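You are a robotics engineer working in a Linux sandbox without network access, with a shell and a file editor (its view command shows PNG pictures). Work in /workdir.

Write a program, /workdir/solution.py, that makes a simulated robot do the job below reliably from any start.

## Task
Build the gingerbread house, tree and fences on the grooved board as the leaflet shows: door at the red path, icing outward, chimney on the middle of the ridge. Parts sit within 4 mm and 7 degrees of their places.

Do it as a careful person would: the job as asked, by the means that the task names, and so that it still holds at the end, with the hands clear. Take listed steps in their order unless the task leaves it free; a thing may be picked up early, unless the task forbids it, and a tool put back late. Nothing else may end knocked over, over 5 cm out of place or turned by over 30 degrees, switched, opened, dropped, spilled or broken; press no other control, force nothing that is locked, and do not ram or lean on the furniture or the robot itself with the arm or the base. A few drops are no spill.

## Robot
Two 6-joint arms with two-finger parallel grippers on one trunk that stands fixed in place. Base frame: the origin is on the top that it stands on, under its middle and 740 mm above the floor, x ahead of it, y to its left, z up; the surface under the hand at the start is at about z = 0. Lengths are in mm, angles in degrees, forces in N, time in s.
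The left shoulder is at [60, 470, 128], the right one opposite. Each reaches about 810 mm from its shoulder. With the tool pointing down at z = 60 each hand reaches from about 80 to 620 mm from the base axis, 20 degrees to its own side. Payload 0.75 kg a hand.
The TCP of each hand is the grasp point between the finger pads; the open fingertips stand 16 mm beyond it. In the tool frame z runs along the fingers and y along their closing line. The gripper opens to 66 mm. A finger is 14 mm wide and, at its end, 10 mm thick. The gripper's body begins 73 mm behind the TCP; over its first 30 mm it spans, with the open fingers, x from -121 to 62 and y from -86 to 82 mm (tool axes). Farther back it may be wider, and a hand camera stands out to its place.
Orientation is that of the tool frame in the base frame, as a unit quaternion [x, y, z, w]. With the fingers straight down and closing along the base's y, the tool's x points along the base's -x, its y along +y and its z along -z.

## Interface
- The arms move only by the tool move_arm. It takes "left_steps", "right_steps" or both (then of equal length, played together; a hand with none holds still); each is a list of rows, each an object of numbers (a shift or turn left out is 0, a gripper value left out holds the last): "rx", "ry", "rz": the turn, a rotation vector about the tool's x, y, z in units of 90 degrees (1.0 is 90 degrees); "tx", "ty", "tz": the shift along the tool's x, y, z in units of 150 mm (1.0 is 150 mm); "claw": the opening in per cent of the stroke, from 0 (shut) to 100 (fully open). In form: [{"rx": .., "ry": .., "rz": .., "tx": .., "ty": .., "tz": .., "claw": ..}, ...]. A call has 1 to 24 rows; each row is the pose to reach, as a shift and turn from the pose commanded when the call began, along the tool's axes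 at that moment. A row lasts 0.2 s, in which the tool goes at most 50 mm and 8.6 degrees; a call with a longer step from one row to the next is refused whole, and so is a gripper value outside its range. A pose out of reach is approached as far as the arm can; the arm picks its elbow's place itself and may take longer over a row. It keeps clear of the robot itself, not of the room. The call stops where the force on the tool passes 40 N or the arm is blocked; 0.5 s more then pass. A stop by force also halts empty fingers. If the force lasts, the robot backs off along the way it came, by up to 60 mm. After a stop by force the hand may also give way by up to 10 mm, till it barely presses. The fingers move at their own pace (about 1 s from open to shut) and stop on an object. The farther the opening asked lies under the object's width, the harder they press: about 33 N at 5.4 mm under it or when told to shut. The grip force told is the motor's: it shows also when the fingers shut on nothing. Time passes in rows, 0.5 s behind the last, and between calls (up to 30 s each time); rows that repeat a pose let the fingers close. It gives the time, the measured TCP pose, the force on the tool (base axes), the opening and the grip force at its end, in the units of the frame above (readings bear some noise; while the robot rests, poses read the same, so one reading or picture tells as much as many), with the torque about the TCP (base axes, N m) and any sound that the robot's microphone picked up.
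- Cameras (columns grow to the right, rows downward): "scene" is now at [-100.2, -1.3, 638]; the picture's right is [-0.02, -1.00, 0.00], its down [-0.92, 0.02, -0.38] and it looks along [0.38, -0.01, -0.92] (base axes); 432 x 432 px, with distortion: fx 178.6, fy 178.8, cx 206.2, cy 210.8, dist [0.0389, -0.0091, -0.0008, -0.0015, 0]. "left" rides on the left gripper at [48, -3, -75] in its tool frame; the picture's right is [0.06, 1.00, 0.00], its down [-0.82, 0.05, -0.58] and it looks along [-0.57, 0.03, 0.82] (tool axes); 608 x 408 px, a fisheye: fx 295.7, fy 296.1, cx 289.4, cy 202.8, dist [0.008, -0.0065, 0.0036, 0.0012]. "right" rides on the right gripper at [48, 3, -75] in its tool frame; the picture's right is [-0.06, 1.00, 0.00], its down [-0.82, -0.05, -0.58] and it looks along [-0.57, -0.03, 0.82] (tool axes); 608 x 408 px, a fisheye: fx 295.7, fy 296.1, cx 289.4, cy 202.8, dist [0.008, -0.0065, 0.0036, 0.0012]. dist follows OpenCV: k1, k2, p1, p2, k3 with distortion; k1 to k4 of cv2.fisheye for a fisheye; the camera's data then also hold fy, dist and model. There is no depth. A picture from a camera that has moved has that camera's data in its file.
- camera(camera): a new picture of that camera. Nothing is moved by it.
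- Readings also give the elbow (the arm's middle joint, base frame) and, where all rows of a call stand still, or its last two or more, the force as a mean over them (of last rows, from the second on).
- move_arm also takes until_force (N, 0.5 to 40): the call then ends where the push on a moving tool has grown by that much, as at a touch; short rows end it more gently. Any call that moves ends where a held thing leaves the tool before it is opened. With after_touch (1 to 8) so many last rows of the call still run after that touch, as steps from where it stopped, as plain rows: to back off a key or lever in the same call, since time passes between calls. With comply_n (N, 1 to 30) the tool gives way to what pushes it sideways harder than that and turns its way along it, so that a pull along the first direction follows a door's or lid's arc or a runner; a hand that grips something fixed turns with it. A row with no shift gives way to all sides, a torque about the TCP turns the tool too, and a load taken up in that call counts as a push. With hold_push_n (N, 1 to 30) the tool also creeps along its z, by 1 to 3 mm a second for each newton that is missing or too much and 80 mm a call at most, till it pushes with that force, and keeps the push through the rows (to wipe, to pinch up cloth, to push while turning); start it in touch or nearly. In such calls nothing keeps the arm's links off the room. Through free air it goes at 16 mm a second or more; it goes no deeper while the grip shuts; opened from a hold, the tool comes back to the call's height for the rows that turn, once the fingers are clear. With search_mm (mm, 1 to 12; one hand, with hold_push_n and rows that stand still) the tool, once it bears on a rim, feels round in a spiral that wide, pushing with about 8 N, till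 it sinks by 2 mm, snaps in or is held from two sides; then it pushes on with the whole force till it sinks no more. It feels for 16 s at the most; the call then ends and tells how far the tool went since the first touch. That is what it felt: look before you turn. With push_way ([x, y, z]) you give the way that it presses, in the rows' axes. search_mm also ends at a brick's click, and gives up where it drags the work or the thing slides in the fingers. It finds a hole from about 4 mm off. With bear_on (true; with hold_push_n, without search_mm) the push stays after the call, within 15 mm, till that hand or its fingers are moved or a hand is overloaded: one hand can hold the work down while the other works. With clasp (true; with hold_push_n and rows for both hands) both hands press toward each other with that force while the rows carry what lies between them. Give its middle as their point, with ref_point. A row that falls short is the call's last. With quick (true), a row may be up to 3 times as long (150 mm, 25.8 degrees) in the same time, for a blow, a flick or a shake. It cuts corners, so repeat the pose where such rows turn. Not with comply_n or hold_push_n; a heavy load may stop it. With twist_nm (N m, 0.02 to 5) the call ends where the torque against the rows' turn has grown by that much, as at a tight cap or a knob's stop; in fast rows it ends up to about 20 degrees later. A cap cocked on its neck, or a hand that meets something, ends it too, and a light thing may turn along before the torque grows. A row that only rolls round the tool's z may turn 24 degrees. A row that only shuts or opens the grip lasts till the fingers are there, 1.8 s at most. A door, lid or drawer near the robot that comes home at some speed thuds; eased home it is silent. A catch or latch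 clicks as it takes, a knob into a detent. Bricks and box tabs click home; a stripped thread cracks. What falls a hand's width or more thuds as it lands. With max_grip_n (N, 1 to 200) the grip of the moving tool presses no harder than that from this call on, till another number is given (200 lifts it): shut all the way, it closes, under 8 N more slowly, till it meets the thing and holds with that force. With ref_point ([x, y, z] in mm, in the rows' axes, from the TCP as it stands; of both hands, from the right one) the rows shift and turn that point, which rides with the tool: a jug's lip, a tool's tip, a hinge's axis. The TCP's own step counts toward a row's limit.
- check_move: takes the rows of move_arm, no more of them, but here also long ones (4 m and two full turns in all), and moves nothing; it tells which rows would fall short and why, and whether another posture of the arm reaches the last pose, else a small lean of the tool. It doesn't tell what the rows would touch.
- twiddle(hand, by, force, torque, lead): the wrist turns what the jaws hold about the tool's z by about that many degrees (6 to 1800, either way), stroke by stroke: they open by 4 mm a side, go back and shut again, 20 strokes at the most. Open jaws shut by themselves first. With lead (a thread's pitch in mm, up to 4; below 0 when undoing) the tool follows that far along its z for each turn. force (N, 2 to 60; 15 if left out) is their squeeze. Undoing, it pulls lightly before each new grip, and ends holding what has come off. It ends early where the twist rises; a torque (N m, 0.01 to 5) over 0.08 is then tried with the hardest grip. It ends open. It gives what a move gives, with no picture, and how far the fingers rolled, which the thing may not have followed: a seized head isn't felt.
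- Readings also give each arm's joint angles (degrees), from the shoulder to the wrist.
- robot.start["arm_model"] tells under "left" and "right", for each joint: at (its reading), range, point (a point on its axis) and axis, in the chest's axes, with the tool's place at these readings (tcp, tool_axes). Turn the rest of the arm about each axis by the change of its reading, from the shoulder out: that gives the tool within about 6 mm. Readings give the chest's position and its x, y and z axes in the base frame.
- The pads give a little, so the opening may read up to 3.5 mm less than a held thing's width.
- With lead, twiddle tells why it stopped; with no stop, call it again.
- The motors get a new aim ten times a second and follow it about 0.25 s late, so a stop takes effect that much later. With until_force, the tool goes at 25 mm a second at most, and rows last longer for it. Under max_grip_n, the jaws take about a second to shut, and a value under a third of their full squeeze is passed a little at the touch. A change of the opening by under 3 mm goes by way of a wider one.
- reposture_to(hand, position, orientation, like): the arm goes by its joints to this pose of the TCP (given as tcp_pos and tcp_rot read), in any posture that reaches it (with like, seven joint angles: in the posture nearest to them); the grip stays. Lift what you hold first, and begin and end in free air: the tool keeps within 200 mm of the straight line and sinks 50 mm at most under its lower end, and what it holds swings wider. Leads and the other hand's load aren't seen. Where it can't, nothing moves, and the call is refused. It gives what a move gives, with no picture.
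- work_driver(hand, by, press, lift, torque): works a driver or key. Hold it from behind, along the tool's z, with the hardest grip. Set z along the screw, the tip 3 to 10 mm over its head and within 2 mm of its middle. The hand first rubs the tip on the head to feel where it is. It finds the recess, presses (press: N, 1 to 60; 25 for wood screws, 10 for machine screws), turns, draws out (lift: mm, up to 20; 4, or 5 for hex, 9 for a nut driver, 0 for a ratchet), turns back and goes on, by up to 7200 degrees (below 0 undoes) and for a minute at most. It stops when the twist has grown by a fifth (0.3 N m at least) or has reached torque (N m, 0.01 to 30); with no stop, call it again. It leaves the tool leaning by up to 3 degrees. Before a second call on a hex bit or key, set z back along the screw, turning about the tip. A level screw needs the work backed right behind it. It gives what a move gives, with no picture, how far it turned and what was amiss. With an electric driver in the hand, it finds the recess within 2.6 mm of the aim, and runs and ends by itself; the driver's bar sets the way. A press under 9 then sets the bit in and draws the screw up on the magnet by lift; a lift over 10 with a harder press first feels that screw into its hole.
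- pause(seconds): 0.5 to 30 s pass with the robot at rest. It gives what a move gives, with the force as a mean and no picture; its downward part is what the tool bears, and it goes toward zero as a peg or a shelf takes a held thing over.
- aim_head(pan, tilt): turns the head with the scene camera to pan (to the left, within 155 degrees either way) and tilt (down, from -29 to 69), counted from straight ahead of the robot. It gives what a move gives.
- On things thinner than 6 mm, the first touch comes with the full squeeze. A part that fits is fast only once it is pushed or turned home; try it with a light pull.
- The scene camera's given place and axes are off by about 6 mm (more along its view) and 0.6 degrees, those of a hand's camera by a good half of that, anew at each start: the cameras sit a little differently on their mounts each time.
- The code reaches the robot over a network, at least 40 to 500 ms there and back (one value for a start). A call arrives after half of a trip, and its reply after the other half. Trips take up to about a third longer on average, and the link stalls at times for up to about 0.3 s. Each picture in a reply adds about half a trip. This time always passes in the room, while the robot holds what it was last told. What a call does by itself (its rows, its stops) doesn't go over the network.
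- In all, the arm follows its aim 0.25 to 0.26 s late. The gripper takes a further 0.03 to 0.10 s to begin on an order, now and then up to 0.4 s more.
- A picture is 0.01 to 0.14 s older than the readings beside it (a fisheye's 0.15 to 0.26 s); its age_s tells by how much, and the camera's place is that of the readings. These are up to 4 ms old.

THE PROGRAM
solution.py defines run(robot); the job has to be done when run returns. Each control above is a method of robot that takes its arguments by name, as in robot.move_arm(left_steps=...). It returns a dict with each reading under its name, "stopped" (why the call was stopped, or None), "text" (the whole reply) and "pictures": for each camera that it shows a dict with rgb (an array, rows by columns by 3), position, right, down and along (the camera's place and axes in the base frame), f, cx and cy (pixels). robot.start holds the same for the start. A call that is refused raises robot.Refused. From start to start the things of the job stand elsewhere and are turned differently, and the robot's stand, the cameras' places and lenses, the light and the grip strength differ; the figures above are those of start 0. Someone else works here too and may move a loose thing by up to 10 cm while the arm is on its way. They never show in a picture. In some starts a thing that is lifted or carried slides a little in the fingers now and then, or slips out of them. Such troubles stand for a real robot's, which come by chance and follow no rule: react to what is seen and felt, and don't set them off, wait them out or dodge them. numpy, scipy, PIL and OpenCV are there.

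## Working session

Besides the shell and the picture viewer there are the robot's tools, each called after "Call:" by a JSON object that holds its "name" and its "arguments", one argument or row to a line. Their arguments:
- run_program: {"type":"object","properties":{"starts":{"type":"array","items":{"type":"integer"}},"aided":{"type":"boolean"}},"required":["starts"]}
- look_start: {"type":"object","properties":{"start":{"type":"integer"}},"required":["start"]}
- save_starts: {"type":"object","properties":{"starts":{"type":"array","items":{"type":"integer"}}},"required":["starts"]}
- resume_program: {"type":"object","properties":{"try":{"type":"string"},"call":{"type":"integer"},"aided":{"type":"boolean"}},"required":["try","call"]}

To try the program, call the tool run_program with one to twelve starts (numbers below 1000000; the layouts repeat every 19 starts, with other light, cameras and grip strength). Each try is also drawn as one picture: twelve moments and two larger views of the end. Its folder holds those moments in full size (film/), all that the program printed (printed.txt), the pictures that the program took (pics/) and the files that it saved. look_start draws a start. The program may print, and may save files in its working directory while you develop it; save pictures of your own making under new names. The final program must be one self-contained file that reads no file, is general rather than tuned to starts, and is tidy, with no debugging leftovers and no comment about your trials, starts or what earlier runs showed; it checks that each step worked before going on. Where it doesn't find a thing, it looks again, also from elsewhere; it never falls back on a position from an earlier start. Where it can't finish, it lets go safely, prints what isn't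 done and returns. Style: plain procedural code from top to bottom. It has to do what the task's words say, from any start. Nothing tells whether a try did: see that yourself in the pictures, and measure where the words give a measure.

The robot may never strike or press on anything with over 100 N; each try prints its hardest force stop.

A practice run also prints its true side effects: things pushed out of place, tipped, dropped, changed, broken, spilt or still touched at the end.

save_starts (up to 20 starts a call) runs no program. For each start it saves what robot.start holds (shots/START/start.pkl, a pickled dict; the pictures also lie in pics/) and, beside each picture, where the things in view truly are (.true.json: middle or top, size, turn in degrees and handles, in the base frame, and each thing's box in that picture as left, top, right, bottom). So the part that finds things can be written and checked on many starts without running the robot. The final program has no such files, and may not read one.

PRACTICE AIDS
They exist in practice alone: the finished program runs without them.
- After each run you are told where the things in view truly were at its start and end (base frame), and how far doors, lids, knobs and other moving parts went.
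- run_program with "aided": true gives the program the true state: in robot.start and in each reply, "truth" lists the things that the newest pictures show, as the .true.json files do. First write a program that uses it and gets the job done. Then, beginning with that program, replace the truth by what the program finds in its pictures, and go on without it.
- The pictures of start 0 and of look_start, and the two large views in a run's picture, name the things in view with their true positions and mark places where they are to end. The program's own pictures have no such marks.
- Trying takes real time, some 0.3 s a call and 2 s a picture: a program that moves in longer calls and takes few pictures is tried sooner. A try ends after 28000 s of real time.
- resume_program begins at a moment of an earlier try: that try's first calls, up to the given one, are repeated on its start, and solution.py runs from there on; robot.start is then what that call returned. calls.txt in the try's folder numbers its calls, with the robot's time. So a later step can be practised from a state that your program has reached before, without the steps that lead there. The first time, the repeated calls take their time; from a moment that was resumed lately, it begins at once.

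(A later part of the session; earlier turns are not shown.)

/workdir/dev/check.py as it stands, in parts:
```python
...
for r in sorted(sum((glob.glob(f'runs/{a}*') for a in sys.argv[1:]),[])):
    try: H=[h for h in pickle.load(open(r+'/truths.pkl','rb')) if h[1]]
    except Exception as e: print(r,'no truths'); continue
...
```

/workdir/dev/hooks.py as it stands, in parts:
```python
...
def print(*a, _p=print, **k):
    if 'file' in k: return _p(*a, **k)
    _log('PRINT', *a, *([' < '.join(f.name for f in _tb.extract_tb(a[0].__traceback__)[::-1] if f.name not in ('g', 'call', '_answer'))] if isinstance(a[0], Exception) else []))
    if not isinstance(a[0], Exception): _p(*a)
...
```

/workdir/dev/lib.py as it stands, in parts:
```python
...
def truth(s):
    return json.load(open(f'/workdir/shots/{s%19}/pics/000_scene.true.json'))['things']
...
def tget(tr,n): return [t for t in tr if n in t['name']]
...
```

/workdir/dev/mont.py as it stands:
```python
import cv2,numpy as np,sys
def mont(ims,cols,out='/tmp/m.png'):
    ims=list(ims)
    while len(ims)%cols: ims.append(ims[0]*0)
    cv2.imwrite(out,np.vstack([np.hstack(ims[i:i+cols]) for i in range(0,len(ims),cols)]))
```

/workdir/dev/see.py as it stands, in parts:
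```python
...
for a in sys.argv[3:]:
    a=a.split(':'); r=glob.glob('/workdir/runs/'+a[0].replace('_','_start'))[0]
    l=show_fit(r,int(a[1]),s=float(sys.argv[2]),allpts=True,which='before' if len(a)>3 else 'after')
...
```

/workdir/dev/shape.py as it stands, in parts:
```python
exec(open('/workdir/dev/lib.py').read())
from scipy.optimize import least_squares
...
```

```bash
cd /workdir; cat > dev/hist.py <<'E'
# hist.py run key: how a thing's true place changed (in the board's frame if on it)
exec(open('/workdir/dev/lib.py').read())
r=glob.glob('/workdir/runs/'+sys.argv[1].replace('_','_start'))[0]
H=[h for h in pickle.load(open(r+'/truths.pkl','rb')) if h[1]]
last={}
lo,hi=(int(sys.argv[3]),int(sys.argv[4])) if len(sys.argv)>3 else (0,1e9)
for c,tr in H:
    for t in tr:
        if sys.argv[2] in t['name']:
            k=t['name']; v=(t['centre'],t.get('yaw'),t.get('tilt'))
            if v!=last.get(k) and lo<=c<=hi: print(c,k,*v)
            last[k]=v
E
python3 dev/hist.py 017_39 'roof panel' 395 700 | head -50; python3 dev/hist.py 017_39 'chimney' 0 700 | head -30; sed -n '/^\[477/,/^\[545/p' runs/017_start39/log.txt | cut -c1-200
```

```text
395 gingerbread roof panel [367.0, -53.0, 122.0] 100.0 51
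395 gingerbread roof panel [406.0, -293.0, 53.0] -84.0 90
396 gingerbread roof panel [367.0, -53.0, 122.0] 100.0 51
396 gingerbread roof panel [406.0, -293.0, 53.0] -84.0 90
397 gingerbread roof panel [367.0, -53.0, 122.0] 100.0 51
397 gingerbread roof panel [406.0, -293.0, 53.0] -84.0 90
398 gingerbread roof panel [365.0, -51.0, 121.0] 100.0 52
398 gingerbread roof panel [406.0, -293.0, 53.0] -84.0 90
399 gingerbread roof panel [366.0, -51.0, 121.0] 100.0 51
399 gingerbread roof panel [406.0, -293.0, 53.0] -84.0 90
400 gingerbread roof panel [367.0, -53.0, 122.0] 100.0 51
400 gingerbread roof panel [406.0, -293.0, 53.0] -84.0 90
401 gingerbread roof panel [365.0, -51.0, 121.0] 100.0 51
401 gingerbread roof panel [406.0, -293.0, 53.0] -84.0 90
402 gingerbread roof panel [366.0, -52.0, 121.0] 100.0 51
402 gingerbread roof panel [406.0, -293.0, 53.0] -84.0 90
403 gingerbread roof panel [366.0, -52.0, 114.0] 100.0 52
403 gingerbread roof panel [406.0, -293.0, 53.0] -84.0 90
404 gingerbread roof panel [366.0, -52.0, 114.0] 100.0 52
404 gingerbread roof panel [406.0, -293.0, 53.0] -84.0 90
405 gingerbread roof panel [366.0, -52.0, 114.0] 100.0 52
405 gingerbread roof panel [406.0, -293.0, 53.0] -84.0 90
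406 gingerbread roof panel [366.0, -52.0, 114.0] 100.0 52
406 gingerbread roof panel [406.0, -293.0, 53.0] -84.0 90
407 gingerbread roof panel [365.0, -52.0, 114.0] 100.0 52
407 gingerbread roof panel [406.0, -293.0, 53.0] -84.0 90
408 gingerbread roof panel [365.0, -52.0, 114.0] 100.0 52
408 gingerbread roof panel [406.0, -293.0, 53.0] -84.0 90
409 gingerbread roof panel [365.0, -52.0, 114.0] 100.0 52
409 gingerbread roof panel [406.0, -293.0, 53.0] -84.0 90
410 gingerbread roof panel [365.0, -52.0, 114.0] 100.0 52
410 gingerbread roof panel [406.0, -293.0, 53.0] -84.0 90
411 gingerbread roof panel [365.0, -52.0, 114.0] 100.0 52
411 gingerbread roof panel [406.0, -293.0, 53.0] -84.0 90
412 gingerbread roof panel [365.0, -52.0, 114.0] 100.0 52
412 gingerbread roof panel [406.0, -293.0, 53.0] -84.0 90
413 gingerbread roof panel [365.0, -52.0, 114.0] 100.0 52
413 gingerbread roof panel [406.0, -293.0, 53.0] -84.0 90
414 gingerbread roof panel [365.0, -52.0, 114.0] 100.0 52
414 gingerbread roof panel [406.0, -293.0, 53.0] -84.0 90
415 gingerbread roof panel [365.0, -52.0, 114.0] 100.0 52
415 gingerbread roof panel [406.0, -293.0, 53.0] -84.0 90
416 gingerbread roof panel [365.0, -52.0, 114.0] 100.0 52
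416 gingerbread roof panel [406.0, -293.0, 53.0] -84.0 90
417 gingerbread roof panel [365.0, -52.0, 114.0] 100.0 52
417 gingerbread roof panel [406.0, -293.0, 53.0] -84.0 90
418 gingerbread roof panel [365.0, -52.0, 114.0] 100.0 52
418 gingerbread roof panel [406.0, -293.0, 53.0] -84.0 90
419 gingerbread roof panel [365.0, -52.0, 114.0] 100.0 52
419 gingerbread roof panel [406.0, -293.0, 53.0] -84.0 90
1 gingerbread chimney [405.0, -470.0, 19.0] 60.0 89
486 gingerbread chimney [405.0, -470.0, 19.0] 59.0 89
487 gingerbread chimney [404.0, -470.0, 48.0] 48.0 88
488 gingerbread chimney [432.0, -392.0, 158.0] 148.0 93
489 gingerbread chimney [325.0, -58.0, 277.0] -170.0 178
493 gingerbread chimney [326.0, -62.0, 196.0] -170.0 176
496 gingerbread chimney [325.0, -60.0, 193.0] -170.0 176
497 gingerbread chimney [326.0, -58.0, 174.0] -170.0 177
498 gingerbread chimney [326.0, -59.0, 173.0] -170.0 177
499 gingerbread chimney [326.0, -58.0, 173.0] -170.0 177
500 gingerbread chimney [326.0, -58.0, 173.0] -171.0 176
501 gingerbread chimney [326.0, -58.0, 174.0] -171.0 176
504 gingerbread chimney [325.0, -58.0, 174.0] -172.0 176
505 gingerbread chimney [325.0, -57.0, 174.0] -172.0 176
509 gingerbread chimney [325.0, -57.0, 174.0] -173.0 176
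510 gingerbread chimney [325.0, -57.0, 174.0] -172.0 176
512 gingerbread chimney [325.0, -57.0, 174.0] -173.0 176
513 gingerbread chimney [325.0, -56.0, 174.0] -172.0 176
514 gingerbread chimney [325.0, -57.0, 174.0] -172.0 176
515 gingerbread chimney [325.0, -57.0, 174.0] -173.0 176
516 gingerbread chimney [325.0, -56.0, 174.0] -173.0 176
517 gingerbread chimney [325.0, -53.0, 174.0] -172.0 176
520 gingerbread chimney [325.0, -54.0, 193.0] -173.0 176
523 gingerbread chimney [324.0, -57.0, 194.0] -173.0 176
524 gingerbread chimney [326.0, -56.0, 173.0] -170.0 178
525 gingerbread chimney [326.0, -58.0, 173.0] -171.0 178
527 gingerbread chimney [326.0, -57.0, 173.0] -171.0 178
530 gingerbread chimney [327.0, -57.0, 173.0] -172.0 178
532 gingerbread chimney [327.0, -56.0, 173.0] -172.0 178
536 gingerbread chimney [327.0, -56.0, 174.0] -172.0 178
[477 t1243 c446]   fit#85 OK x1 r ch 70/91 | chimney spot[ 1.8  1.8 -2.1 -0.1  0.2  0.2]
[477 t1243 c446] look_closely chimney
[477 t1243 c446]   viewpoints right eye -> [(0.96, 1.3), (0.97, 1.4), (0.99, 2.2)]
[479 t1254 c457]   fit#86 OK x1 r ch 57/95 | chimney spot[-0.5  0.1 -1.8 -0.1  0.3 -0.2]
[479 t1254 c461]   plan_carry chimney -> right cost 3.4 goal tcp [-6.6  0.  40.4] z [ 0.9  0.  -0.3]
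[479 t1254 c461] pick right chimney
[480 t1269 c461]   set_opening right -> 42.6 reads 43.1
[482 t1273 c461]   fit#87 OK x1 r ch 64/65 | chimney spot[ 0.4 -0.3 -1.1 -0.   0.  -1. ]
[484 t1275 c461]   fit#88 OK x1 r ch 62/64 | chimney spot[-0.   0.5 -1.6 -0.   0.  -0.3]
[486 t1279 c461]   set_opening right -> 0.0 reads 21.3
[487 t1281 c461]   plan_carry chimney -> right cost 2.1 goal tcp [-7.3  0.  41.5] z [ 0.9  0.  -0.3]
[487 t1281 c461] place right chimney
[489 t1289 c468]   viewpoints left board -> [(1.81, 8.5), (2.16, 15.1), (2.81, 7.3)]
[490 t1298 c468]   watch_place right chimney -> 2
[492 t1298 c469]   fit#89 OK x1 r+l ch 40/42 bo 131/139 doga 29/46 wiga 1/1 fiwa 12/16 sewa 13/14 firo 9/9 sero 11/21 | board spot[-0.   0.3  0.  -0.  -0.  -0.1] left[-0.1  0.   0.1  0.  -0.  -0. ] gr
[495 t1302 c470]   fit#90 OK x1 r+l ch 85/116 bo 131/139 doga 28/46 wiga 0/0 fiwa 11/16 sewa 14/15 firo 14/14 sero 2/19 | board spot[ 0.7  1.2 -0.3  0.   0.1  0.1] left[-0.2  1.  -1.   0.1 -0.1 -0. ] 
[496 t1304 c470]     settle 1.0 in 1
[505 t1316 c470]     settle 4.3 in 9
[507 t1316 c471]   fit#91 OK x1 r+l ch 66/72 bo 129/137 doga 29/46 wiga 2/3 fiwa 12/16 sewa 14/15 firo 39/41 sero 24/34 | board spot[-1.7  0.5 -1.   0.   0.  -0.1] left[0.2 0.8 1.6 0.1 0.  0.1] grip[ 
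[516 t1329 c472]     settle 4.8 in 9
[517 t1330 c472]   sink right chimney -> False [ 2.1  4.7 16.  -1.6 -3.8 -2.2] rocks 0
[519 t1330 c473]   fit#92 OK x1 r+l ch 67/74 bo 130/136 doga 28/45 wiga 1/1 fiwa 12/16 sewa 13/14 firo 39/43 sero 23/34 | board spot[ 0.4  1.3 -0.5 -0.1 -0.1  0.1] left[ 0.2  0.8 -0.7  0.1 -0.  -0.1] 
[519 t1330 c473]   misplacement chimney 15.7 mm 4.3 deg [ 1.6  3.1 15.3 -1.4 -3.5 -2. ]
[522 t1333 c474]   fit#93 OK x1 r+l ch 84/113 bo 133/136 doga 29/46 wiga 2/4 fiwa 14/16 sewa 15/15 firo 22/23 sero 6/20 | board spot[-0.1 -1.3 -0.  -0.   0.1 -0.1] left[-0.8 -1.6  0.4 -0.1  0.   0. ] 
[523 t1336 c474]     settle 1.7 in 1
[532 t1348 c474]     settle 4.7 in 9
[534 t1348 c475]   fit#94 OK x1 r+l ch 66/71 bo 131/136 doga 29/46 wiga 1/2 fiwa 11/16 sewa 13/15 firo 40/44 sero 24/34 | board spot[ 0.2  0.4 -1.   0.   0.   0. ] left[ 0.4  1.8  0.9  0.1 -0.   0.1] 
[543 t1360 c475]     settle 4.8 in 9
[544 t1361 c475]   sink right chimney -> False [ 2.4  4.5 15.3 -0.6 -2.1 -0.7] rocks 0
[546 t1361 c476]   fit#95 OK x1 r+l ch 67/72 bo 131/136 doga 28/45 wiga 1/1 fiwa 14/16 sewa 14/15 firo 37/44 sero 29/35 | board spot[ 0.3  0.6 -0.9 -0.1  0.   0.1] left[ 0.4  0.8 -0.4  0.1 -0.   0. ] 
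[546 t1361 c476]   misplacement chimney 15.7 mm 1.6 deg [ 1.7  3.9 15.1 -0.4 -1.4 -0.6]
[549 t1365 c491]   fit#96 OK x14 r+l ch 83/114 bo 133/137 doga 29/47 wiga 0/1 fiwa 13/16 sewa 13/15 firo 22/26 sero 5/16 | board spot[-0.1 -1.1  0.1 -0.1  0.1  0. ] left[-0.6 -2.   0.1 -0.1 -0.  -0. ]
[550 t1381 c491]     settle 2.4 in 1
[559 t1393 c491]     settle 4.9 in 9
[561 t1393 c492]   fit#97 OK x1 r+l ch 59/70 bo 130/135 doga 30/46 wiga 1/1 fiwa 13/16 sewa 13/15 firo 38/43 sero 29/35 | board spot[ 0.   0.7 -0.8  0.  -0.  -0. ] left[0.4 1.8 0.7 0.  0.  0. ] grip[ 
[570 t1405 c493]     settle 4.4 in 9
[571 t1406 c493]   sink right chimney -> False [ 3.2  3.5 15.2 -0.6 -0.4 -0.9] rocks 0
[573 t1406 c494]   fit#98 OK x1 r+l ch 61/70 bo 129/135 doga 29/46 wiga 2/2 fiwa 15/16 sewa 14/15 firo 35/41 sero 31/35 | board spot[ 0.3  0.4 -0.7 -0.  -0.   0.1] left[ 0.1  0.5 -0.5  0.1 -0.  -0. ] 
[573 t1406 c494]   misplacement chimney 15.6 mm 1.0 deg [ 2.7  3.  15.  -0.5 -0.3 -0.9]
[576 t1410 c509]   fit#99 OK x14 r+l ch 74/110 bo 131/135 doga 29/45 wiga 1/2 fiwa 14/16 sewa 14/15 firo 19/21 sero 6/17 | board spot[ 0.  -0.7 -0.3 -0.   0.1 -0. ] left[-0.6 -1.2 -0.1 -0.1  0.  -0. ]
[577 t1426 c509]     settle 1.7 in 1
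[586 t1438 c509]     settle 4.7 in 9
[588 t1438 c510]   fit#100 OK x1 r+l ch 68/70 bo 127/135 doga 29/46 wiga 2/2 fiwa 15/16 sewa 12/14 firo 40/41 sero 34/35 | board spot[-0.3  0.7 -0.8  0.1 -0.   0. ] left[ 0.4  1.2  0.6  0.   0.  -0. ]
[597 t1450 c510]     settle 4.8 in 9
[598 t1452 c510]   sink right chimney -> False [ 2.5  3.4 15.7 -0.9 -3.4 -1.4] rocks 0
[600 t1452 c511]   fit#101 OK x1 r+l ch 69/73 bo 127/135 doga 29/46 wiga 1/1 fiwa 16/16 sewa 12/14 firo 40/44 sero 32/34 | board spot[-0.1  0.6 -0.4  0.  -0.1  0. ] left[ 0.3  0.  -0.4  0.   0.  -0.1]
[600 t1452 c511]   misplacement chimney 15.6 mm 3.4 deg [ 2.4  2.7 15.3 -0.8 -3.  -1.3]
[603 t1455 c512]   fit#102 OK x1 r+l ch 85/115 bo 131/135 doga 29/46 wiga 1/2 fiwa 14/16 sewa 13/15 firo 20/23 sero 6/19 | board spot[ 0.1 -1.1  0.1  0.   0.1  0. ] left[-0.6 -1.7 -0.1 -0.1 -0.   0. ]
[603 t1455 c512] TROUBLE in place right chimney : the chimney does not go into its place
[603 t1455 c512] PRINT the chimney does not go into its place place < carry_on < carry_on < build_in < persist
[603 t1455 c512] recover chimney
[604 t1457 c512]   set_opening right -> 0.0 reads 21.3
[604 t1457 c512] retreat left
[605 t1458 c512] retreat right
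[609 t1468 c525]   survey  -> board [280. -41.] -170 roof rack [ 328. -331.] -84 wall rack [307. 232.] -94 heap [554.  95.] 26 leaflet [ 587. -318.] -107
[609 t1468 c525] check_grip right chimney
[609 t1468 c525]   viewpoints left right -> [(3.45, 11.9), (3.49, 13.1), (3.58, 12.5)]
[613 t1488 c527]   fit#103 OK x14 l+r ch 64/98 | right[ 1.9 -1.6 -3.3  0.   0.1 -0. ] grip[1.  0.  0.1 0.1 0.8 0. ]
[613 t1488 c527] find board
[613 t1488 c527] look_closely board
[613 t1488 c528]   viewpoints left eye -> [(0.51, 3.1), (0.63, 2.3), (0.68, 2.3)]
[615 t1495 c534]   fit#104 OK x1 l bo 254/268 doga 13/28 wiga 4/4 fiwa 7/11 sewa 25/27 firo 11/13 sero 2/6 | board spot[ 1.1 -2.8  0.  -0.2  0.  -0. ]
[615 t1495 c535]   plan_carry chimney -> right cost 2.4 goal tcp [-7.6 -0.6 41.6] z [ 1.  -0.  -0.3]
[615 t1495 c535] place right chimney
[618 t1514 c539]   viewpoints left board -> [(2.44, 9.6), (2.63, 8.8), (2.66, 9.9)]
[619 t1522 c539]   watch_place right chimney -> 2
[621 t1522 c551]   fit#105 OK x14 r+l ch 60/92 bo 123/126 doga 21/34 wiga 2/2 fiwa 10/14 sewa 4/4 firo 9/17 sero 8/12 | board spot[-0.3  0.1  1.5 -0.   0.  -0. ] left[-0.8 -1.2 -0.3  0.1 -0.1  0. ] gr
[624 t1537 c563]   fit#106 OK x14 r+l ch 83/116 bo 121/123 doga 20/34 wiga 1/1 fiwa 12/14 sewa 3/3 firo 18/27 sero 3/9 | board spot[-0.9  1.4  0.3  0.1  0.1 -0.1] left[ 0.5  0.7  0.4 -0.  -0.1  0.3] g
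[633 t1561 c564]     settle 4.3 in 9
[635 t1561 c565]   fit#107 OK x1 r+l ch 65/70 bo 122/123 doga 22/34 wiga 0/0 fiwa 11/14 sewa 3/3 firo 45/50 sero 19/22 | board spot[ 0.2  2.1 -0.1 -0.1 -0.  -0. ] left[ 0.7  1.7 -0.5 -0.  -0.   0. ] g
[644 t1574 c565]     settle 3.9 in 9
[646 t1574 c566]   fit#108 OK x1 r+l ch 65/70 bo 122/123 doga 19/34 wiga 0/0 fiwa 12/14 sewa 3/3 firo 49/53 sero 18/20 | board spot[ 0.2  0.2 -0.4 -0.1 -0.   0. ] left[ 0.2  0.9 -0.   0.1 -0.1  0. ] g
[655 t1586 c566]     settle 4.2 in 9
[656 t1587 c566]   sink right chimney -> False [ 3.   3.  14.8 -0.7 -1.2 -0.8] rocks 0
[658 t1587 c567]   fit#109 OK x1 r+l ch 66/70 bo 120/123 doga 19/33 wiga 0/0 fiwa 12/14 sewa 3/3 firo 48/53 sero 18/21 | board spot[ 0.3  0.5 -0.3 -0.1  0.   0. ] left[ 0.2  0.5 -0.5  0.1 -0.1  0. ] g
[658 t1587 c567]   misplacement chimney 15.0 mm 1.2 deg [ 2.4  2.6 14.6 -0.6 -0.8 -0.7]
[661 t1591 c580]   fit#110 OK x14 r+l ch 85/114 bo 121/123 doga 21/34 wiga 0/1 fiwa 11/14 sewa 3/3 firo 24/35 sero 2/5 | board spot[-0.2 -4.6 -0.4 -0.2  0.1  0.3] left[-0.9 -0.9  2.6  0.2 -0.2  0.1] g
[662 t1605 c580]     settle 1.2 in 1
[671 t1617 c580]     settle 5.0 in 9
[673 t1617 c581]   fit#111 OK x1 r+l ch 68/71 bo 121/123 doga 19/35 wiga 0/0 fiwa 12/14 sewa 3/3 firo 41/51 sero 0/21 | board spot[-0.6  1.3 -0.7 -0.1  0.  -0.1] left[ 0.9  0.8  0.4 -0.1  0.1  0. ] gr
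[682 t1629 c581]     settle 4.4 in 9
[683 t1630 c581]   sink right chimney -> False [ 4.   2.8 14.9 -0.1 -1.9 -1.3] rocks 0
[685 t1630 c582]   fit#112 OK x1 r+l ch 66/70 bo 121/123 doga 20/33 wiga 0/0 fiwa 12/14 sewa 3/3 firo 45/48 sero 2/20 | board spot[ 0.5  1.6 -0.4 -0.1  0.   0.1] left[ 0.2  0.3 -1.4 -0.1 -0.  -0.1] gr
[685 t1630 c582]   misplacement chimney 14.8 mm 2.1 deg [ 3.1  1.3 14.5 -0.1 -1.6 -1.3]
[688 t1634 c597]   fit#113 OK x14 r+l ch 79/112 bo 120/124 doga 21/32 wiga 0/1 fiwa 12/14 sewa 3/3 firo 23/28 sero 3/5 | board spot[ 0.4  0.1 -0.2 -0.1  0.   0.1] left[-0.5 -0.7 -0.6 -0.1  0.  -0.1] g
[697 t1661 c597]     settle 5.0 in 9
[699 t1661 c598]   fit#114 OK x1 r+l ch 67/70 bo 121/122 doga 19/33 wiga 0/0 fiwa 12/14 sewa 1/1 firo 44/48 sero 20/22 | board spot[-0.4  1.4 -0.3 -0.1 -0.  -0.1] left[ 0.8  1.  -0.3  0.   0.  -0. ] g
[708 t1673 c598]     settle 4.2 in 9
[709 t1675 c598]   sink right chimney -> False [ 3.6  3.3 14.5 -0.1 -0.3 -1.2] rocks 0
[711 t1675 c599]   fit#115 OK x1 r+l ch 63/70 bo 119/122 doga 19/33 wiga 0/0 fiwa 12/14 sewa 3/3 firo 42/48 sero 19/21 | board spot[ 0.3  0.6 -0.4 -0.1  0.1  0.1] left[ 0.3  0.3 -0.8  0.  -0.1  0. ] g
[711 t1675 c599]   misplacement chimney 15.2 mm 1.3 deg [ 3.   2.8 14.7 -0.1 -0.1 -1.2]
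[714 t1678 c600]   fit#116 OK x1 r+l ch 78/106 bo 122/123 doga 21/32 wiga 0/1 fiwa 11/14 sewa 3/3 firo 23/29 sero 2/4 | board spot[-0.  -1.3 -0.1 -0.   0.   0.1] left[-0.7 -1.1  0.7 -0.   0.  -0. ] gr
[715 t1680 c600]     settle 0.5 in 1
[724 t1692 c601]     settle 5.0 in 9
[726 t1692 c602]   fit#117 OK x1 r+l ch 64/69 bo 120/122 doga 21/33 wiga 0/0 fiwa 12/14 sewa 3/3 firo 44/55 sero 18/21 | board spot[-0.1  1.7 -0.4 -0.1  0.  -0. ] left[ 0.7  0.9 -0.8 -0.1  0.  -0.1] g
[735 t1705 c602]     settle 4.3 in 9
[736 t1706 c602]   sink right chimney -> False [ 3.3  3.  14.3 -0.6 -0.3 -1.7] rocks 0
[738 t1706 c603]   fit#118 OK x1 r+l ch 65/69 bo 120/122 doga 20/33 wiga 0/0 fiwa 12/14 sewa 3/3 firo 43/52 sero 18/21 | board spot[-0.   0.5 -0.6 -0.1  0.   0.1] left[ 0.3  0.6 -0.3  0.  -0.  -0.1] g
[738 t1706 c603]   misplacement chimney 15.1 mm 1.7 deg [ 3.1  2.4 14.5 -0.5 -0.  -1.6]
[741 t1709 c618]   fit#119 OK x14 r+l ch 83/111 bo 120/123 doga 21/34 wiga 0/1 fiwa 11/14 sewa 3/3 firo 27/32 sero 2/6 | board spot[-0.  -4.7 -0.4 -0.2  0.1  0.3] left[-0.8 -1.5  2.1  0.2 -0.3  0.2] g
[741 t1709 c618] TROUBLE in place right chimney : the chimney does not go into its place
[741 t1709 c618] PRINT the chimney does not go into its place place < carry_on < carry_on < build_in < persist
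[741 t1709 c618] recover chimney
[742 t1726 c618]   set_opening right -> 0.0 reads 21.3
[742 t1726 c618] retreat left
[743 t1726 c618] retreat right
[747 t1736 c633]   survey  -> board [281. -42.] -170 roof rack [ 328. -331.] -84 wall rack [307. 232.] -94 heap [551.  98.] -3 leaflet [ 588. -317.] -107
[747 t1736 c633] check_grip right chimney
[747 t1736 c633]   viewpoints left right -> [(3.45, 10.5), (3.5, 12.6), (3.59, 13.2)]
[751 t1759 c636]   fit#120 OK x14 l+r ch 69/101 | right[ 2.6 -1.6 -3.5  0.   0.1 -0. ] grip[ 0.4 -0.   0.3  0.1  1.3  0. ]
[751 t1759 c636] find board
[751 t1759 c636] look_closely board
[751 t1759 c636]   viewpoints left eye -> [(0.68, 1.9), (0.67, 2.6), (0.68, 3.8)]
[753 t1766 c645]   fit#121 OK x1 l bo 144/151 doga 49/67 wiga 25/25 fiwa 14/17 sewa 18/19 firo 0/0 sero 4/8 | board spot[ 0.5 -0.   0.6  0.  -0.  -0.7]
[753 t1766 c645]   plan_carry chimney -> right cost 2.5 goal tcp [-7.6 -0.7 40.9] z [ 1.  -0.  -0.3]
[753 t1766 c645] place right chimney
[755 t1784 c649]   viewpoints left board -> [(1.97, 8.0), (1.87, 13.4), (2.58, 8.1)]
[756 t1792 c649]   watch_place right chimney -> 2
[758 t1792 c662]   fit#122 OK x14 r+l ch 59/84 bo 87/92 doga 20/31 wiga 1/1 fiwa 13/16 sewa 1/1 firo 9/10 sero 5/11 | board spot[-0.3 -0.   0.4  0.1  0.   0.1] left[-0.3 -0.1 -0.2  0.  -0.   0. ] grip
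[761 t1807 c663]   fit#123 OK x1 r+l ch 86/117 bo 83/88 doga 20/31 wiga 2/3 fiwa 14/16 sewa 0/0 firo 14/15 sero 2/12 | board spot[-1.   1.9  0.3 -0.   0.  -0.1] left[ 0.1  0.1 -0.5  0.1 -0.1  0.1] gri
[762 t1810 c663]     settle 1.3 in 1
[771 t1822 c663]     settle 4.1 in 9
[773 t1822 c664]   fit#124 OK x1 r+l ch 66/74 bo 87/89 doga 19/31 wiga 0/0 fiwa 13/16 sewa 0/0 firo 37/43 sero 4/22 | board spot[-0.2  1.1 -0.5 -0.   0.  -0.2] left[ 0.4  1.5  0.7 -0.1 -0.   0. ] grip
[782 t1834 c664]     settle 4.4 in 9
[783 t1835 c664]   sink right chimney -> False [ 1.8  4.4 15.8 -0.9 -6.  -1.9] rocks 0
[785 t1835 c666]   fit#125 OK x1 r+l ch 69/75 bo 86/88 doga 18/31 wiga 0/0 fiwa 14/16 sewa 0/0 firo 40/42 sero 6/23 | board spot[ 0.3 -0.1 -0.3 -0.1 -0.  -0. ] left[-0.1  0.3  0.4  0.  -0.1  0. ] grip
[785 t1835 c666]   misplacement chimney 16.1 mm 6.1 deg [ 1.7  4.4 15.5 -0.8 -5.8 -1.8]
[788 t1839 c667]   fit#126 OK x1 r+l ch 84/112 bo 85/87 doga 18/31 wiga 0/2 fiwa 15/16 sewa 0/0 firo 15/19 sero 4/10 | board spot[ 0.6 -0.7  0.5 -0.  -0.   0.2] left[-0.8 -0.9 -0.5  0.  -0.  -0.1] gri
[789 t1841 c667]     settle 1.9 in 1
[798 t1853 c667]     settle 4.2 in 9
[800 t1853 c668]   fit#127 OK x1 r+l ch 67/73 bo 88/88 doga 18/31 wiga 0/0 fiwa 15/16 sewa 0/0 firo 38/41 sero 3/21 | board spot[-0.4  0.4 -0.1 -0.  -0.1 -0.1] left[0.6 1.1 0.8 0.  0.  0. ] grip[ 1.3 
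[809 t1866 c668]     settle 3.9 in 9
[810 t1867 c668]   sink right chimney -> False [ 2.5  3.1 14.9 -0.6 -2.6 -2.2] rocks 0
[812 t1867 c669]   fit#128 OK x1 r+l ch 68/72 bo 86/88 doga 18/31 wiga 0/0 fiwa 13/16 sewa 0/0 firo 38/42 sero 3/21 | board spot[-0.1  0.2  0.2 -0.1 -0.1 -0. ] left[ 0.1  0.1  0.1  0.   0.  -0. ] grip
[812 t1867 c669]   misplacement chimney 14.9 mm 3.2 deg [ 2.6  2.9 14.6 -0.4 -2.5 -2. ]
[815 t1870 c684]   fit#129 OK x14 r+l ch 80/111 bo 85/88 doga 21/31 wiga 1/2 fiwa 13/16 sewa 0/0 firo 22/23 sero 3/8 | board spot[ 1.1 -1.1  0.6 -0.   0.1  0.3] left[-0.7 -1.  -0.6  0.  -0.1  0. ] gri
[816 t1886 c684]     settle 2.5 in 1
[825 t1898 c684]     settle 4.0 in 9
[827 t1898 c685]   fit#130 OK x1 r+l ch 64/67 bo 88/88 doga 21/31 wiga 0/0 fiwa 12/16 sewa 0/0 firo 37/42 sero 4/20 | board spot[-0.4  0.9 -0.5 -0.  -0.  -0.1] left[ 1.1  1.5  0.6 -0.1  0.   0. ] grip
[836 t1911 c685]     settle 4.3 in 9
[837 t1912 c685]   sink right chimney -> False [ 3.5  2.7 15.  -0.3 -0.5 -0.8] rocks 0
[839 t1912 c686]   fit#131 OK x1 r+l ch 66/68 bo 87/88 doga 18/31 wiga 1/1 fiwa 11/16 sewa 0/0 firo 35/38 sero 5/20 | board spot[-0.2  0.9 -0.5 -0.  -0.1 -0.1] left[ 0.2  0.4 -0.2 -0.   0.  -0.1] grip
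[839 t1912 c687]   misplacement chimney 15.5 mm 0.6 deg [ 3.5  1.8 14.9 -0.3 -0.1 -0.5]
[842 t1915 c700]   fit#132 OK x14 r+l ch 68/105 bo 85/88 doga 43/53 wiga 1/1 fiwa 15/16 sewa 0/0 firo 14/17 sero 2/5 | board spot[ 0.4 -1.  -0.4 -0.1 -0.   0.1] left[-0.5 -0.1  0.5 -0.  -0.   0. ] gri
[843 t1931 c700]     settle 1.1 in 1
[852 t1943 c701]     settle 3.6 in 9
[854 t1943 c702]   fit#133 OK x1 r+l ch 58/69 bo 82/88 doga 21/31 wiga 0/0 fiwa 12/16 sewa 0/0 firo 36/43 sero 4/21 | board spot[-0.1  0.6 -0.5 -0.1  0.  -0. ] left[ 0.5  0.2 -0.3 -0.  -0.   0. ] grip
[863 t1955 c702]     settle 4.0 in 9
[864 t1956 c702]   sink right chimney -> False [ 2.8  3.3 15.1 -0.7 -2.  -1.1] rocks 0
[866 t1956 c703]   fit#134 OK x1 r+l ch 60/70 bo 86/88 doga 19/31 wiga 1/1 fiwa 14/16 sewa 0/0 firo 35/42 sero 3/21 | board spot[ 0.1  0.5 -0.4 -0.1 -0.   0. ] left[ 0.2  0.  -0.5 -0.  -0.  -0. ] grip
[866 t1956 c703]   misplacement chimney 15.3 mm 2.1 deg [ 2.7  2.7 14.9 -0.6 -1.7 -1. ]
[869 t1960 c704]   fit#135 OK x1 r+l ch 83/111 bo 84/88 doga 21/31 wiga 0/2 fiwa 12/16 sewa 0/0 firo 17/21 sero 2/7 | board spot[ 0.  -0.7  0.3  0.  -0.1  0.2] left[-0.7 -1.5 -0.3  0.   0.  -0.2] grip
[869 t1960 c704] TROUBLE in place right chimney : the chimney does not go into its place
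[869 t1960 c704] PRINT the chimney does not go into its place place < carry_on < carry_on < build_in < persist
[869 t1960 c704] recover chimney
[870 t1962 c704]   set_opening right -> 0.0 reads 21.3
[870 t1962 c704] retreat left
[871 t1963 c704] retreat right
[875 t1973 c718]   survey  -> board [281. -40.] -170 roof rack [ 328. -331.] -84 wall rack [307. 232.] -94 heap [555.  98.] 32 leaflet [ 582. -314.] -103
[875 t1973 c718] check_grip right chimney
[875 t1973 c718]   viewpoints left right -> [(3.44, 13.4), (3.49, 15.2), (3.59, 18.4)]
[879 t1994 c721]   fit#136 OK x14 l+r ch 69/102 | right[ 1.9 -1.1 -3.   0.   0.1 -0. ] grip[ 1.5 -0.   0.1  0.1  0.5  0.1]
[879 t1994 c721] find board
[879 t1994 c721] look_closely board
[879 t1994 c722]   viewpoints left eye -> [(0.67, 3.3), (0.68, 3.6), (0.63, 4.4)]
[881 t2001 c730]   fit#137 OK x1 l bo 253/266 doga 42/74 wiga 15/20 fiwa 18/26 sewa 16/16 firo 0/0 sero 2/4 | board spot[ 0.8 -3.7  0.1 -0.1  0.1 -0.2]
[881 t2001 c730]   plan_carry chimney -> right cost 2.5 goal tcp [-7.1 -0.8 41.8] z [ 1.  -0.1 -0.3]
[881 t2001 c730] place right chimney
[884 t2022 c734]   viewpoints left board -> [(1.83, 8.2), (2.6, 8.9), (2.66, 9.4)]
[885 t2029 c734]   watch_place right chimney -> 2
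[887 t2029 c735]   fit#138 OK x1 r+l ch 41/41 bo 133/138 doga 29/46 wiga 0/0 fiwa 16/16 sewa 14/15 firo 9/9 sero 5/22 | board spot[-0.4  0.7  0.1  0.1  0.1 -0. ] left[-0.3  0.1  0.2  0.  -0.1  0.1] gr
[890 t2032 c749]   fit#139 OK x14 r+l ch 74/116 bo 132/136 doga 28/45 wiga 3/5 fiwa 15/16 sewa 14/15 firo 15/18 sero 5/22 | board spot[ 0.4  1.6 -0.   0.  -0.   0. ] left[ 0.6  1.3 -1.   0.1 -0.  -0. 
[899 t2059 c749]     settle 4.0 in 9
[901 t2059 c751]   fit#140 OK x1 r+l ch 65/73 bo 132/136 doga 29/46 wiga 1/1 fiwa 15/16 sewa 12/14 firo 39/43 sero 4/32 | board spot[-0.8  1.3 -0.5 -0.1 -0.1 -0.1] left[0.8 1.4 1.1 0.  0.  0. ] grip[ 
[910 t2071 c751]     settle 4.3 in 9
[911 t2072 c751]   sink right chimney -> False [ 1.8  3.  15.9 -2.4 -5.5 -1.9] rocks 0
[913 t2072 c752]   fit#141 OK x1 r+l ch 69/74 bo 132/136 doga 28/45 wiga 2/2 fiwa 15/16 sewa 14/15 firo 40/43 sero 5/33 | board spot[-0.   0.  -0.2 -0.2 -0.2  0. ] left[-0.1  0.4  0.2  0.1  0.  -0.1] 
[913 t2072 c752]   misplacement chimney 15.9 mm 6.2 deg [ 1.8  2.8 15.5 -2.2 -5.6 -1.7]
[916 t2076 c752]   fit#142 OK x1 r+l ch 83/112 bo 131/136 doga 29/46 wiga 1/3 fiwa 15/16 sewa 13/15 firo 17/18 sero 2/21 | board spot[-0.  -0.6  0.1 -0.1  0.   0. ] left[-0.3 -0.8  0.1 -0.  -0.1  0. ]
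[917 t2078 c752]     settle 1.4 in 1
[926 t2090 c753]     settle 4.3 in 9
[928 t2090 c754]   fit#143 OK x1 r+l ch 70/74 bo 130/136 doga 29/46 wiga 1/1 fiwa 15/16 sewa 15/15 firo 38/44 sero 6/35 | board spot[-0.2  0.5 -0.6 -0.1 -0.   0. ] left[0.6 1.2 0.6 0.  0.  0. ] grip[ 
[937 t2102 c754]     settle 4.0 in 9
[938 t2103 c754]   sink right chimney -> False [-0.1  2.4 15.4 -0.  -6.1 -2.7] rocks 0
[940 t2103 c755]   fit#144 OK x1 r+l ch 72/75 bo 130/136 doga 29/46 wiga 1/1 fiwa 15/16 sewa 12/14 firo 40/42 sero 6/35 | board spot[-0.   0.6 -0.4 -0.1 -0.1  0. ] left[ 0.2  0.3 -0.3  0.   0.  -0.1] 
[940 t2103 c755]   misplacement chimney 15.4 mm 6.6 deg [-0.2  1.8 15.2 -0.  -6.1 -2.6]
[943 t2107 c756]   fit#145 OK x1 r+l ch 84/112 bo 132/136 doga 29/46 wiga 1/3 fiwa 14/16 sewa 15/15 firo 21/22 sero 2/23 | board spot[ 0.3 -1.3  0.3 -0.   0.1  0. ] left[-0.9 -1.4  0.1 -0.  -0.1  0. ]
[944 t2109 c756]     settle 2.1 in 1
[953 t2121 c756]     settle 5.3 in 9
[955 t2121 c757]   fit#146 OK x1 r+l ch 71/82 bo 130/136 doga 29/45 wiga 1/1 fiwa 16/16 sewa 14/14 firo 39/53 sero 5/34 | board spot[-0.6  0.5 -0.2 -0.1 -0.1  0. ] left[ 0.6  0.7  0.5 -0.   0.  -0.1] 
[964 t2134 c757]     settle 3.8 in 9
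[965 t2135 c757]   sink right chimney -> False [-0.3  2.4 15.7 -0.2 -2.3  0.3] rocks 0
[967 t2135 c758]   fit#147 OK x1 r+l ch 69/73 bo 130/136 doga 29/46 wiga 1/1 fiwa 13/16 sewa 14/15 firo 39/44 sero 6/34 | board spot[ 0.4  0.2 -0.6 -0.  -0.   0.1] left[ 0.1  0.8 -0.   0.  -0.1  0. ] 
[967 t2135 c758]   misplacement chimney 15.2 mm 2.6 deg [-0.6  2.5 14.9 -0.3 -2.6  0.3]
[970 t2138 c758]   fit#148 OK x1 r+l ch 83/110 bo 130/136 doga 30/46 wiga 1/3 fiwa 15/16 sewa 13/14 firo 26/27 sero 2/22 | board spot[ 0.2 -0.6 -0.1 -0.1  0.   0.1] left[-0.5 -0.8 -0.2 -0.  -0.1 -0. ]
[979 t2151 c759]     settle 4.2 in 9
[981 t2151 c760]   fit#149 OK x1 r+l ch 70/75 bo 130/136 doga 29/46 wiga 2/2 fiwa 13/16 sewa 14/15 firo 39/44 sero 7/35 | board spot[-0.1  0.4 -0.9 -0.  -0.   0. ] left[ 0.4  1.1  0.5  0.  -0.   0. ] 
[990 t2164 c760]     settle 4.9 in 9
[991 t2165 c760]   sink right chimney -> False [ 0.8  4.9 16.3 -1.2 -7.9 -2. ] rocks 0
[993 t2165 c761]   fit#150 OK x1 r+l ch 71/76 bo 130/136 doga 28/45 wiga 2/2 fiwa 14/16 sewa 14/15 firo 40/45 sero 4/36 | board spot[-0.5  0.2 -0.3 -0.1 -0.1  0. ] left[ 0.4 -0.4 -0.1  0.  -0.  -0. ] 
[993 t2165 c761]   misplacement chimney 16.3 mm 8.1 deg [ 1.1  4.3 15.6 -1.  -7.8 -1.9]
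[996 t2168 c762]   fit#151 OK x1 r+l ch 85/113 bo 134/136 doga 29/46 wiga 1/3 fiwa 15/16 sewa 16/16 firo 16/17 sero 2/22 | board spot[ 0.5 -0.7  0.3 -0.   0.1  0. ] left[-0.7 -1.  -0.3 -0.1 -0.  -0. ]
[996 t2168 c762] TROUBLE in place right chimney : the chimney does not go into its place
[996 t2168 c762] PRINT the chimney does not go into its place place < carry_on < carry_on < build_in < persist
[996 t2168 c762] PRINT giving up after 6 attempts persist < run
[996 t2168 c762] give_up 
[996 t2168 c762] retreat left
[997 t2170 c762] retreat right
[1002 t2187 c763] let_go right chimney
[1004 t2189 c763]   set_opening right -> 42.6 reads 42.4
[1006 t2195 c763]   misplacement door gable 1.4 mm 0.5 deg [ 0.3  0.4 -0.7 -0.5  0.2  0. ]
[1006 t2195 c763]   misplacement window gable 1.1 mm 0.4 deg [ 0.5  0.2 -1.   0.  -0.1  0.3]
[1006 t2195 c763]   misplacement first wall 0.4 mm 0.9 deg [-0.2 -0.4 -0.4 -0.9  0.  -0. ]
[1006 t2195 c763]   misplacement second wall 1.4 mm 1.0 deg [ 0.9  0.1 -1.   0.9 -0.1  0.5]
[1006 t2195 c763]   misplacement first roof 1.2 mm 0.5 deg [ 0.7  1.4 -0.2  0.3 -0.3 -0.3]
[1006 t2195 c763]   misplacement second roof 1.3 mm 1.1 deg [-0.7  1.6  0.2  0.7  0.  -0.8]
[1006 t2195 c763] PRINT Not done: chimney, lower tree, upper tree, first fence, second fence
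[1006 t2195 c763] END [ 0.4  0.3 -0.5 -0.5  0.  -4. ] [-0.1  1.1 -0.4 -1.3  0.8  6.2]Traceback (most recent call last):
  File "/workdir/dev/hist.py", line 11, in <module>
    if v!=last.get(k) and lo<=c<=hi: print(c,k,*v)
                                     ~~~~~^^^^^^^^
BrokenPipeError: [Errno 32] Broken pipe
```

```bash
cd /workdir; python3 dev/hist.py 017_55 leaflet | head; grep -E 'survey' runs/017_start55/log.txt | grep leaflet | cut -c1-200 | head -4; awk -F'[][ ]' '($2>=215 && $2<=229)||($2>=512&&$2<=525)' runs/017_start55/log.txt | cut -c1-130; python3 - <<'E'
exec(open('/workdir/dev/lib.py').read())
for s in range(19):
    tr=truth(s); print(s,*['%s %s %s'%(n[:5],np.array(t['centre'][:2]).astype(int).tolist(),int(t.get('yaw',0))) for n in ('board','roof rack','wall rack','leaflet','shirt','chimney') for t in tget(tr,n)[:1]])
E
```

```text
1 gingerbread house leaflet [505.0, -275.0, 133.0] -90.0 0
228 gingerbread house leaflet [511.0, -272.0, 133.0] -91.0 0
234 gingerbread house leaflet [512.0, -272.0, 133.0] -91.0 0
244 gingerbread house leaflet [512.0, -272.0, 133.0] -92.0 0
275 gingerbread house leaflet [513.0, -272.0, 133.0] -92.0 0
522 gingerbread house leaflet [514.0, -272.0, 133.0] -91.0 0
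524 gingerbread house leaflet [527.0, -273.0, 133.0] -89.0 0
525 gingerbread house leaflet [529.0, -273.0, 133.0] -88.0 0
526 gingerbread house leaflet [530.0, -273.0, 133.0] -88.0 0
[5 t9 c35]   survey  -> board [213.  -7.] -80 roof rack [ 223. -286.] -90 wall rack [218. 272.] -98 heap [468. 148.] 2 leaflet [320. 494.] 156 chimney [ 484. -181.] 97
[60 t319 c166]   survey  -> heap [462. 135.] 0 leaflet [329. 488.] 151 chimney [ 487. -186.] 28
[376 t1101 c448]   survey  -> board [214. -20.] -79 roof rack [ 226. -293.] -90 wall rack [217. 263.] -98 heap [462. 139.] -1 leaflet [328. 482.] 148 chimney [ 504. -182.] 98
[407 t1276 c569]   survey  -> board [212. -17.] -79 roof rack [ 226. -293.] -90 wall rack [217. 263.] -98 heap [459. 134.] 0 leaflet [324. 486.] 138 chimney [ 495. -186.] 86
[216 t708 c292]   fit#48 OK x1 r+l fiwa 69/76 bo 151/166 doga 127/154 wiga 77/84 | board spot[0.7 2.9 5.2 0.4 0.4 0.1] first wall[
[216 t708 c292]   misplacement first wall 1.8 mm 1.5 deg [-0.8 -1.  -0.7 -0.6 -1.4 -0.2]
[216 t708 c293]   plan_carry second wall -> left cost 1.8 goal tcp [-0.   0.  51.4] z [ 0.  0. -1.]
[216 t708 c293] pick left second wall
[220 t723 c294]   fit#49 OK x1 l sewa 87/94 wara 74/76 | wall rack spot[-0.6 -1.   0.4  0.   0.1  0.1] second wall[ 0.   0.  -0.1 
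[222 t725 c295]   fit#50 OK x1 l sewa 90/94 wara 75/77 | wall rack spot[-0.2  0.2  0.3  0.1  0.1  0. ] second wall[ 0.1  0.  -0.1 
[224 t729 c295]     settle 1.2 in 1
[225 t731 c295]   set_opening left -> 0.0 reads 5.9
[226 t733 c295]   plan_carry second wall -> left cost 1.2 goal tcp [ 0.9  0.  52.2] z [ 0.  0. -1.]
[226 t733 c295] place left second wall
[227 t738 c302]   viewpoints right board -> [(2.26, 9.5), (3.36, 12.5)]
[228 t750 c302]   watch_place left second wall -> 2
[512 t1870 c932]   survey  -> chimney [ 502. -186.] 84
[512 t1870 c932] look_closely chimney
[512 t1870 c932]   viewpoints right eye -> [(1.26, 3.3), (1.33, 3.2), (1.26, 4.3)]
[514 t1879 c945]   fit#125 FAIL x6 r ch 21/101 | chimney spot[-3.8 -0.5 -0.2 -0.  -0.1  1. ]
[514 t1879 c945] TROUBLE in look_closely chimney : the pictures don't show the chimney where it should be
[514 t1879 c945] look_closely chimney
[514 t1879 c945]   viewpoints right eye -> [(1.31, 1.3), (1.25, 3.2), (1.51, 2.1)]
[516 t1895 c957]   fit#126 OK x6 r ch 56/91 | chimney[ 0.  0.  0.  0.  0. 12.] chimney spot[-81.8 -19.3   0.1  -0.   -0.1  -0.7]
[516 t1895 c957] look_closely chimney
[516 t1895 c957]   viewpoints right eye -> [(0.75, 1.7), (0.73, 2.7), (0.97, 1.6)]
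[518 t1910 c970]   fit#127 OK x1 r ch 110/120 | chimney spot[-0.4  0.4 -0.9  0.4  0.5  0. ]
[518 t1910 c971]   plan_carry chimney -> right cost 2.0 goal tcp [ 0.3  0.  34. ] z [-0.2  0.  -1. ]
[518 t1910 c971] pick right chimney
[519 t1925 c971]   set_opening right -> 42.6 reads 43.2
[521 t1929 c971]   fit#128 OK x1 r ch 56/56 | chimney spot[ 0.4 -0.8  0.1  0.   0.   0.2]
[523 t1931 c971]   fit#129 OK x1 r ch 56/56 | chimney spot[ 0.4 -0.3 -0.6  0.  -0.  -0.5]
[525 t1936 c971]     settle 0.5 in 1
0 board [268, -4] -92 roof  [282, -284] -90 wall  [258, 280] -82 leafl [548, -319] -91 shirt [507, 143] 0 chimn [356, -421] -152
1 board [282, -43] -170 roof  [330, -329] -84 wall  [306, 232] -94 leafl [591, -312] -92 shirt [557, 93] 0 chimn [405, -470] 60
2 board [305, -3] 32 roof  [370, -290] -90 wall  [360, 272] -81 leafl [638, -260] -93 shirt [607, 143] 0 chimn [480, -434] 137
3 board [295, -67] -97 roof  [320, -340] -90 wall  [316, 256] -78 leafl [582, -337] -92 shirt [557, 93] 0 chimn [366, -477] -90
4 board [242, 6] -98 roof  [272, -325] -94 wall  [260, 278] -90 leafl [539, -293] -85 shirt [507, 143] 0 chimn [342, -460] -59
5 board [296, -49] -94 roof  [321, -359] -90 wall  [315, 223] -82 leafl [605, -325] -90 shirt [557, 93] 0 chimn [465, -349] 74
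6 board [302, -41] -173 roof  [327, -312] -91 wall  [315, 211] -78 leafl [583, -274] -90 shirt [557, 93] 0 chimn [405, -462] -158
7 board [277, -52] 91 roof  [333, -328] -89 wall  [303, 259] -79 leafl [581, -294] -86 shirt [557, 93] 0 chimn [388, -463] -21
8 board [224, 16] -14 roof  [271, -276] -88 wall  [266, 254] -86 leafl [522, -272] -83 shirt [507, 143] 0 chimn [315, -425] 25
9 board [232, -8] -71 roof  [270, -290] -90 wall  [267, 289] -86 leafl [549, -302] -92 shirt [507, 143] 0 chimn [393, -426] 76
10 board [235, -15] 17 roof  [279, -295] -91 wall  [258, 284] -71 leafl [528, -270] -94 shirt [507, 143] 0 chimn [363, -438] 24
11 board [207, 8] 84 roof  [270, -290] -90 wall  [266, 263] -90 leafl [544, -262] -89 shirt [507, 143] 0 chimn [406, -375] 25
12 board [253, -63] -71 roof  [330, -346] -93 wall  [309, 233] -96 leafl [568, -363] -90 shirt [557, 93] 0 chimn [339, -497] -97
13 board [253, -26] -18 roof  [325, -305] -93 wall  [317, 246] -80 leafl [585, -275] -87 shirt [557, 143] 0 chimn [458, -438] 138
14 board [334, -37] 8 roof  [370, -290] -90 wall  [361, 259] -72 leafl [639, -247] -88 shirt [607, 143] 0 chimn [457, -444] -43
15 board [271, -13] -84 roof  [271, -298] -91 wall  [262, 267] -86 leafl [549, -293] -91 shirt [507, 143] 0 chimn [418, -375] -85
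16 board [297, -57] -64 roof  [320, -340] -90 wall  [309, 221] -92 leafl [605, -325] -90 shirt [557, 93] 0 chimn [483, -355] -95
17 board [207, -13] -79 roof  [220, -290] -90 wall  [212, 267] -98 leafl [505, -275] -90 shirt [457, 143] 0 chimn [363, -395] -168
18 board [248, -14] -172 roof  [273, -312] -92 wall  [263, 213] -94 leafl [524, -297] -89 shirt [507, 93] 0 chimn [288, -472] 39
```

```bash
cd /workdir; cat dev/mont.py; rm -f /tmp/m.png; python3 - <<'E'
exec(open('/workdir/dev/lib.py').read())
ims=[cv2.resize(cv2.imread(f'shots/{s}/pics/000_scene.png'),None,fx=1.5,fy=1.5,interpolation=cv2.INTER_CUBIC) for s in (17,4,1,5,2,12)]
mont(ims,3)
E
```

```text
import cv2,numpy as np,sys
def mont(ims,cols,out='/tmp/m.png'):
    ims=list(ims)
    while len(ims)%cols: ims.append(ims[0]*0)
    cv2.imwrite(out,np.vstack([np.hstack(ims[i:i+cols]) for i in range(0,len(ims),cols)]))
```

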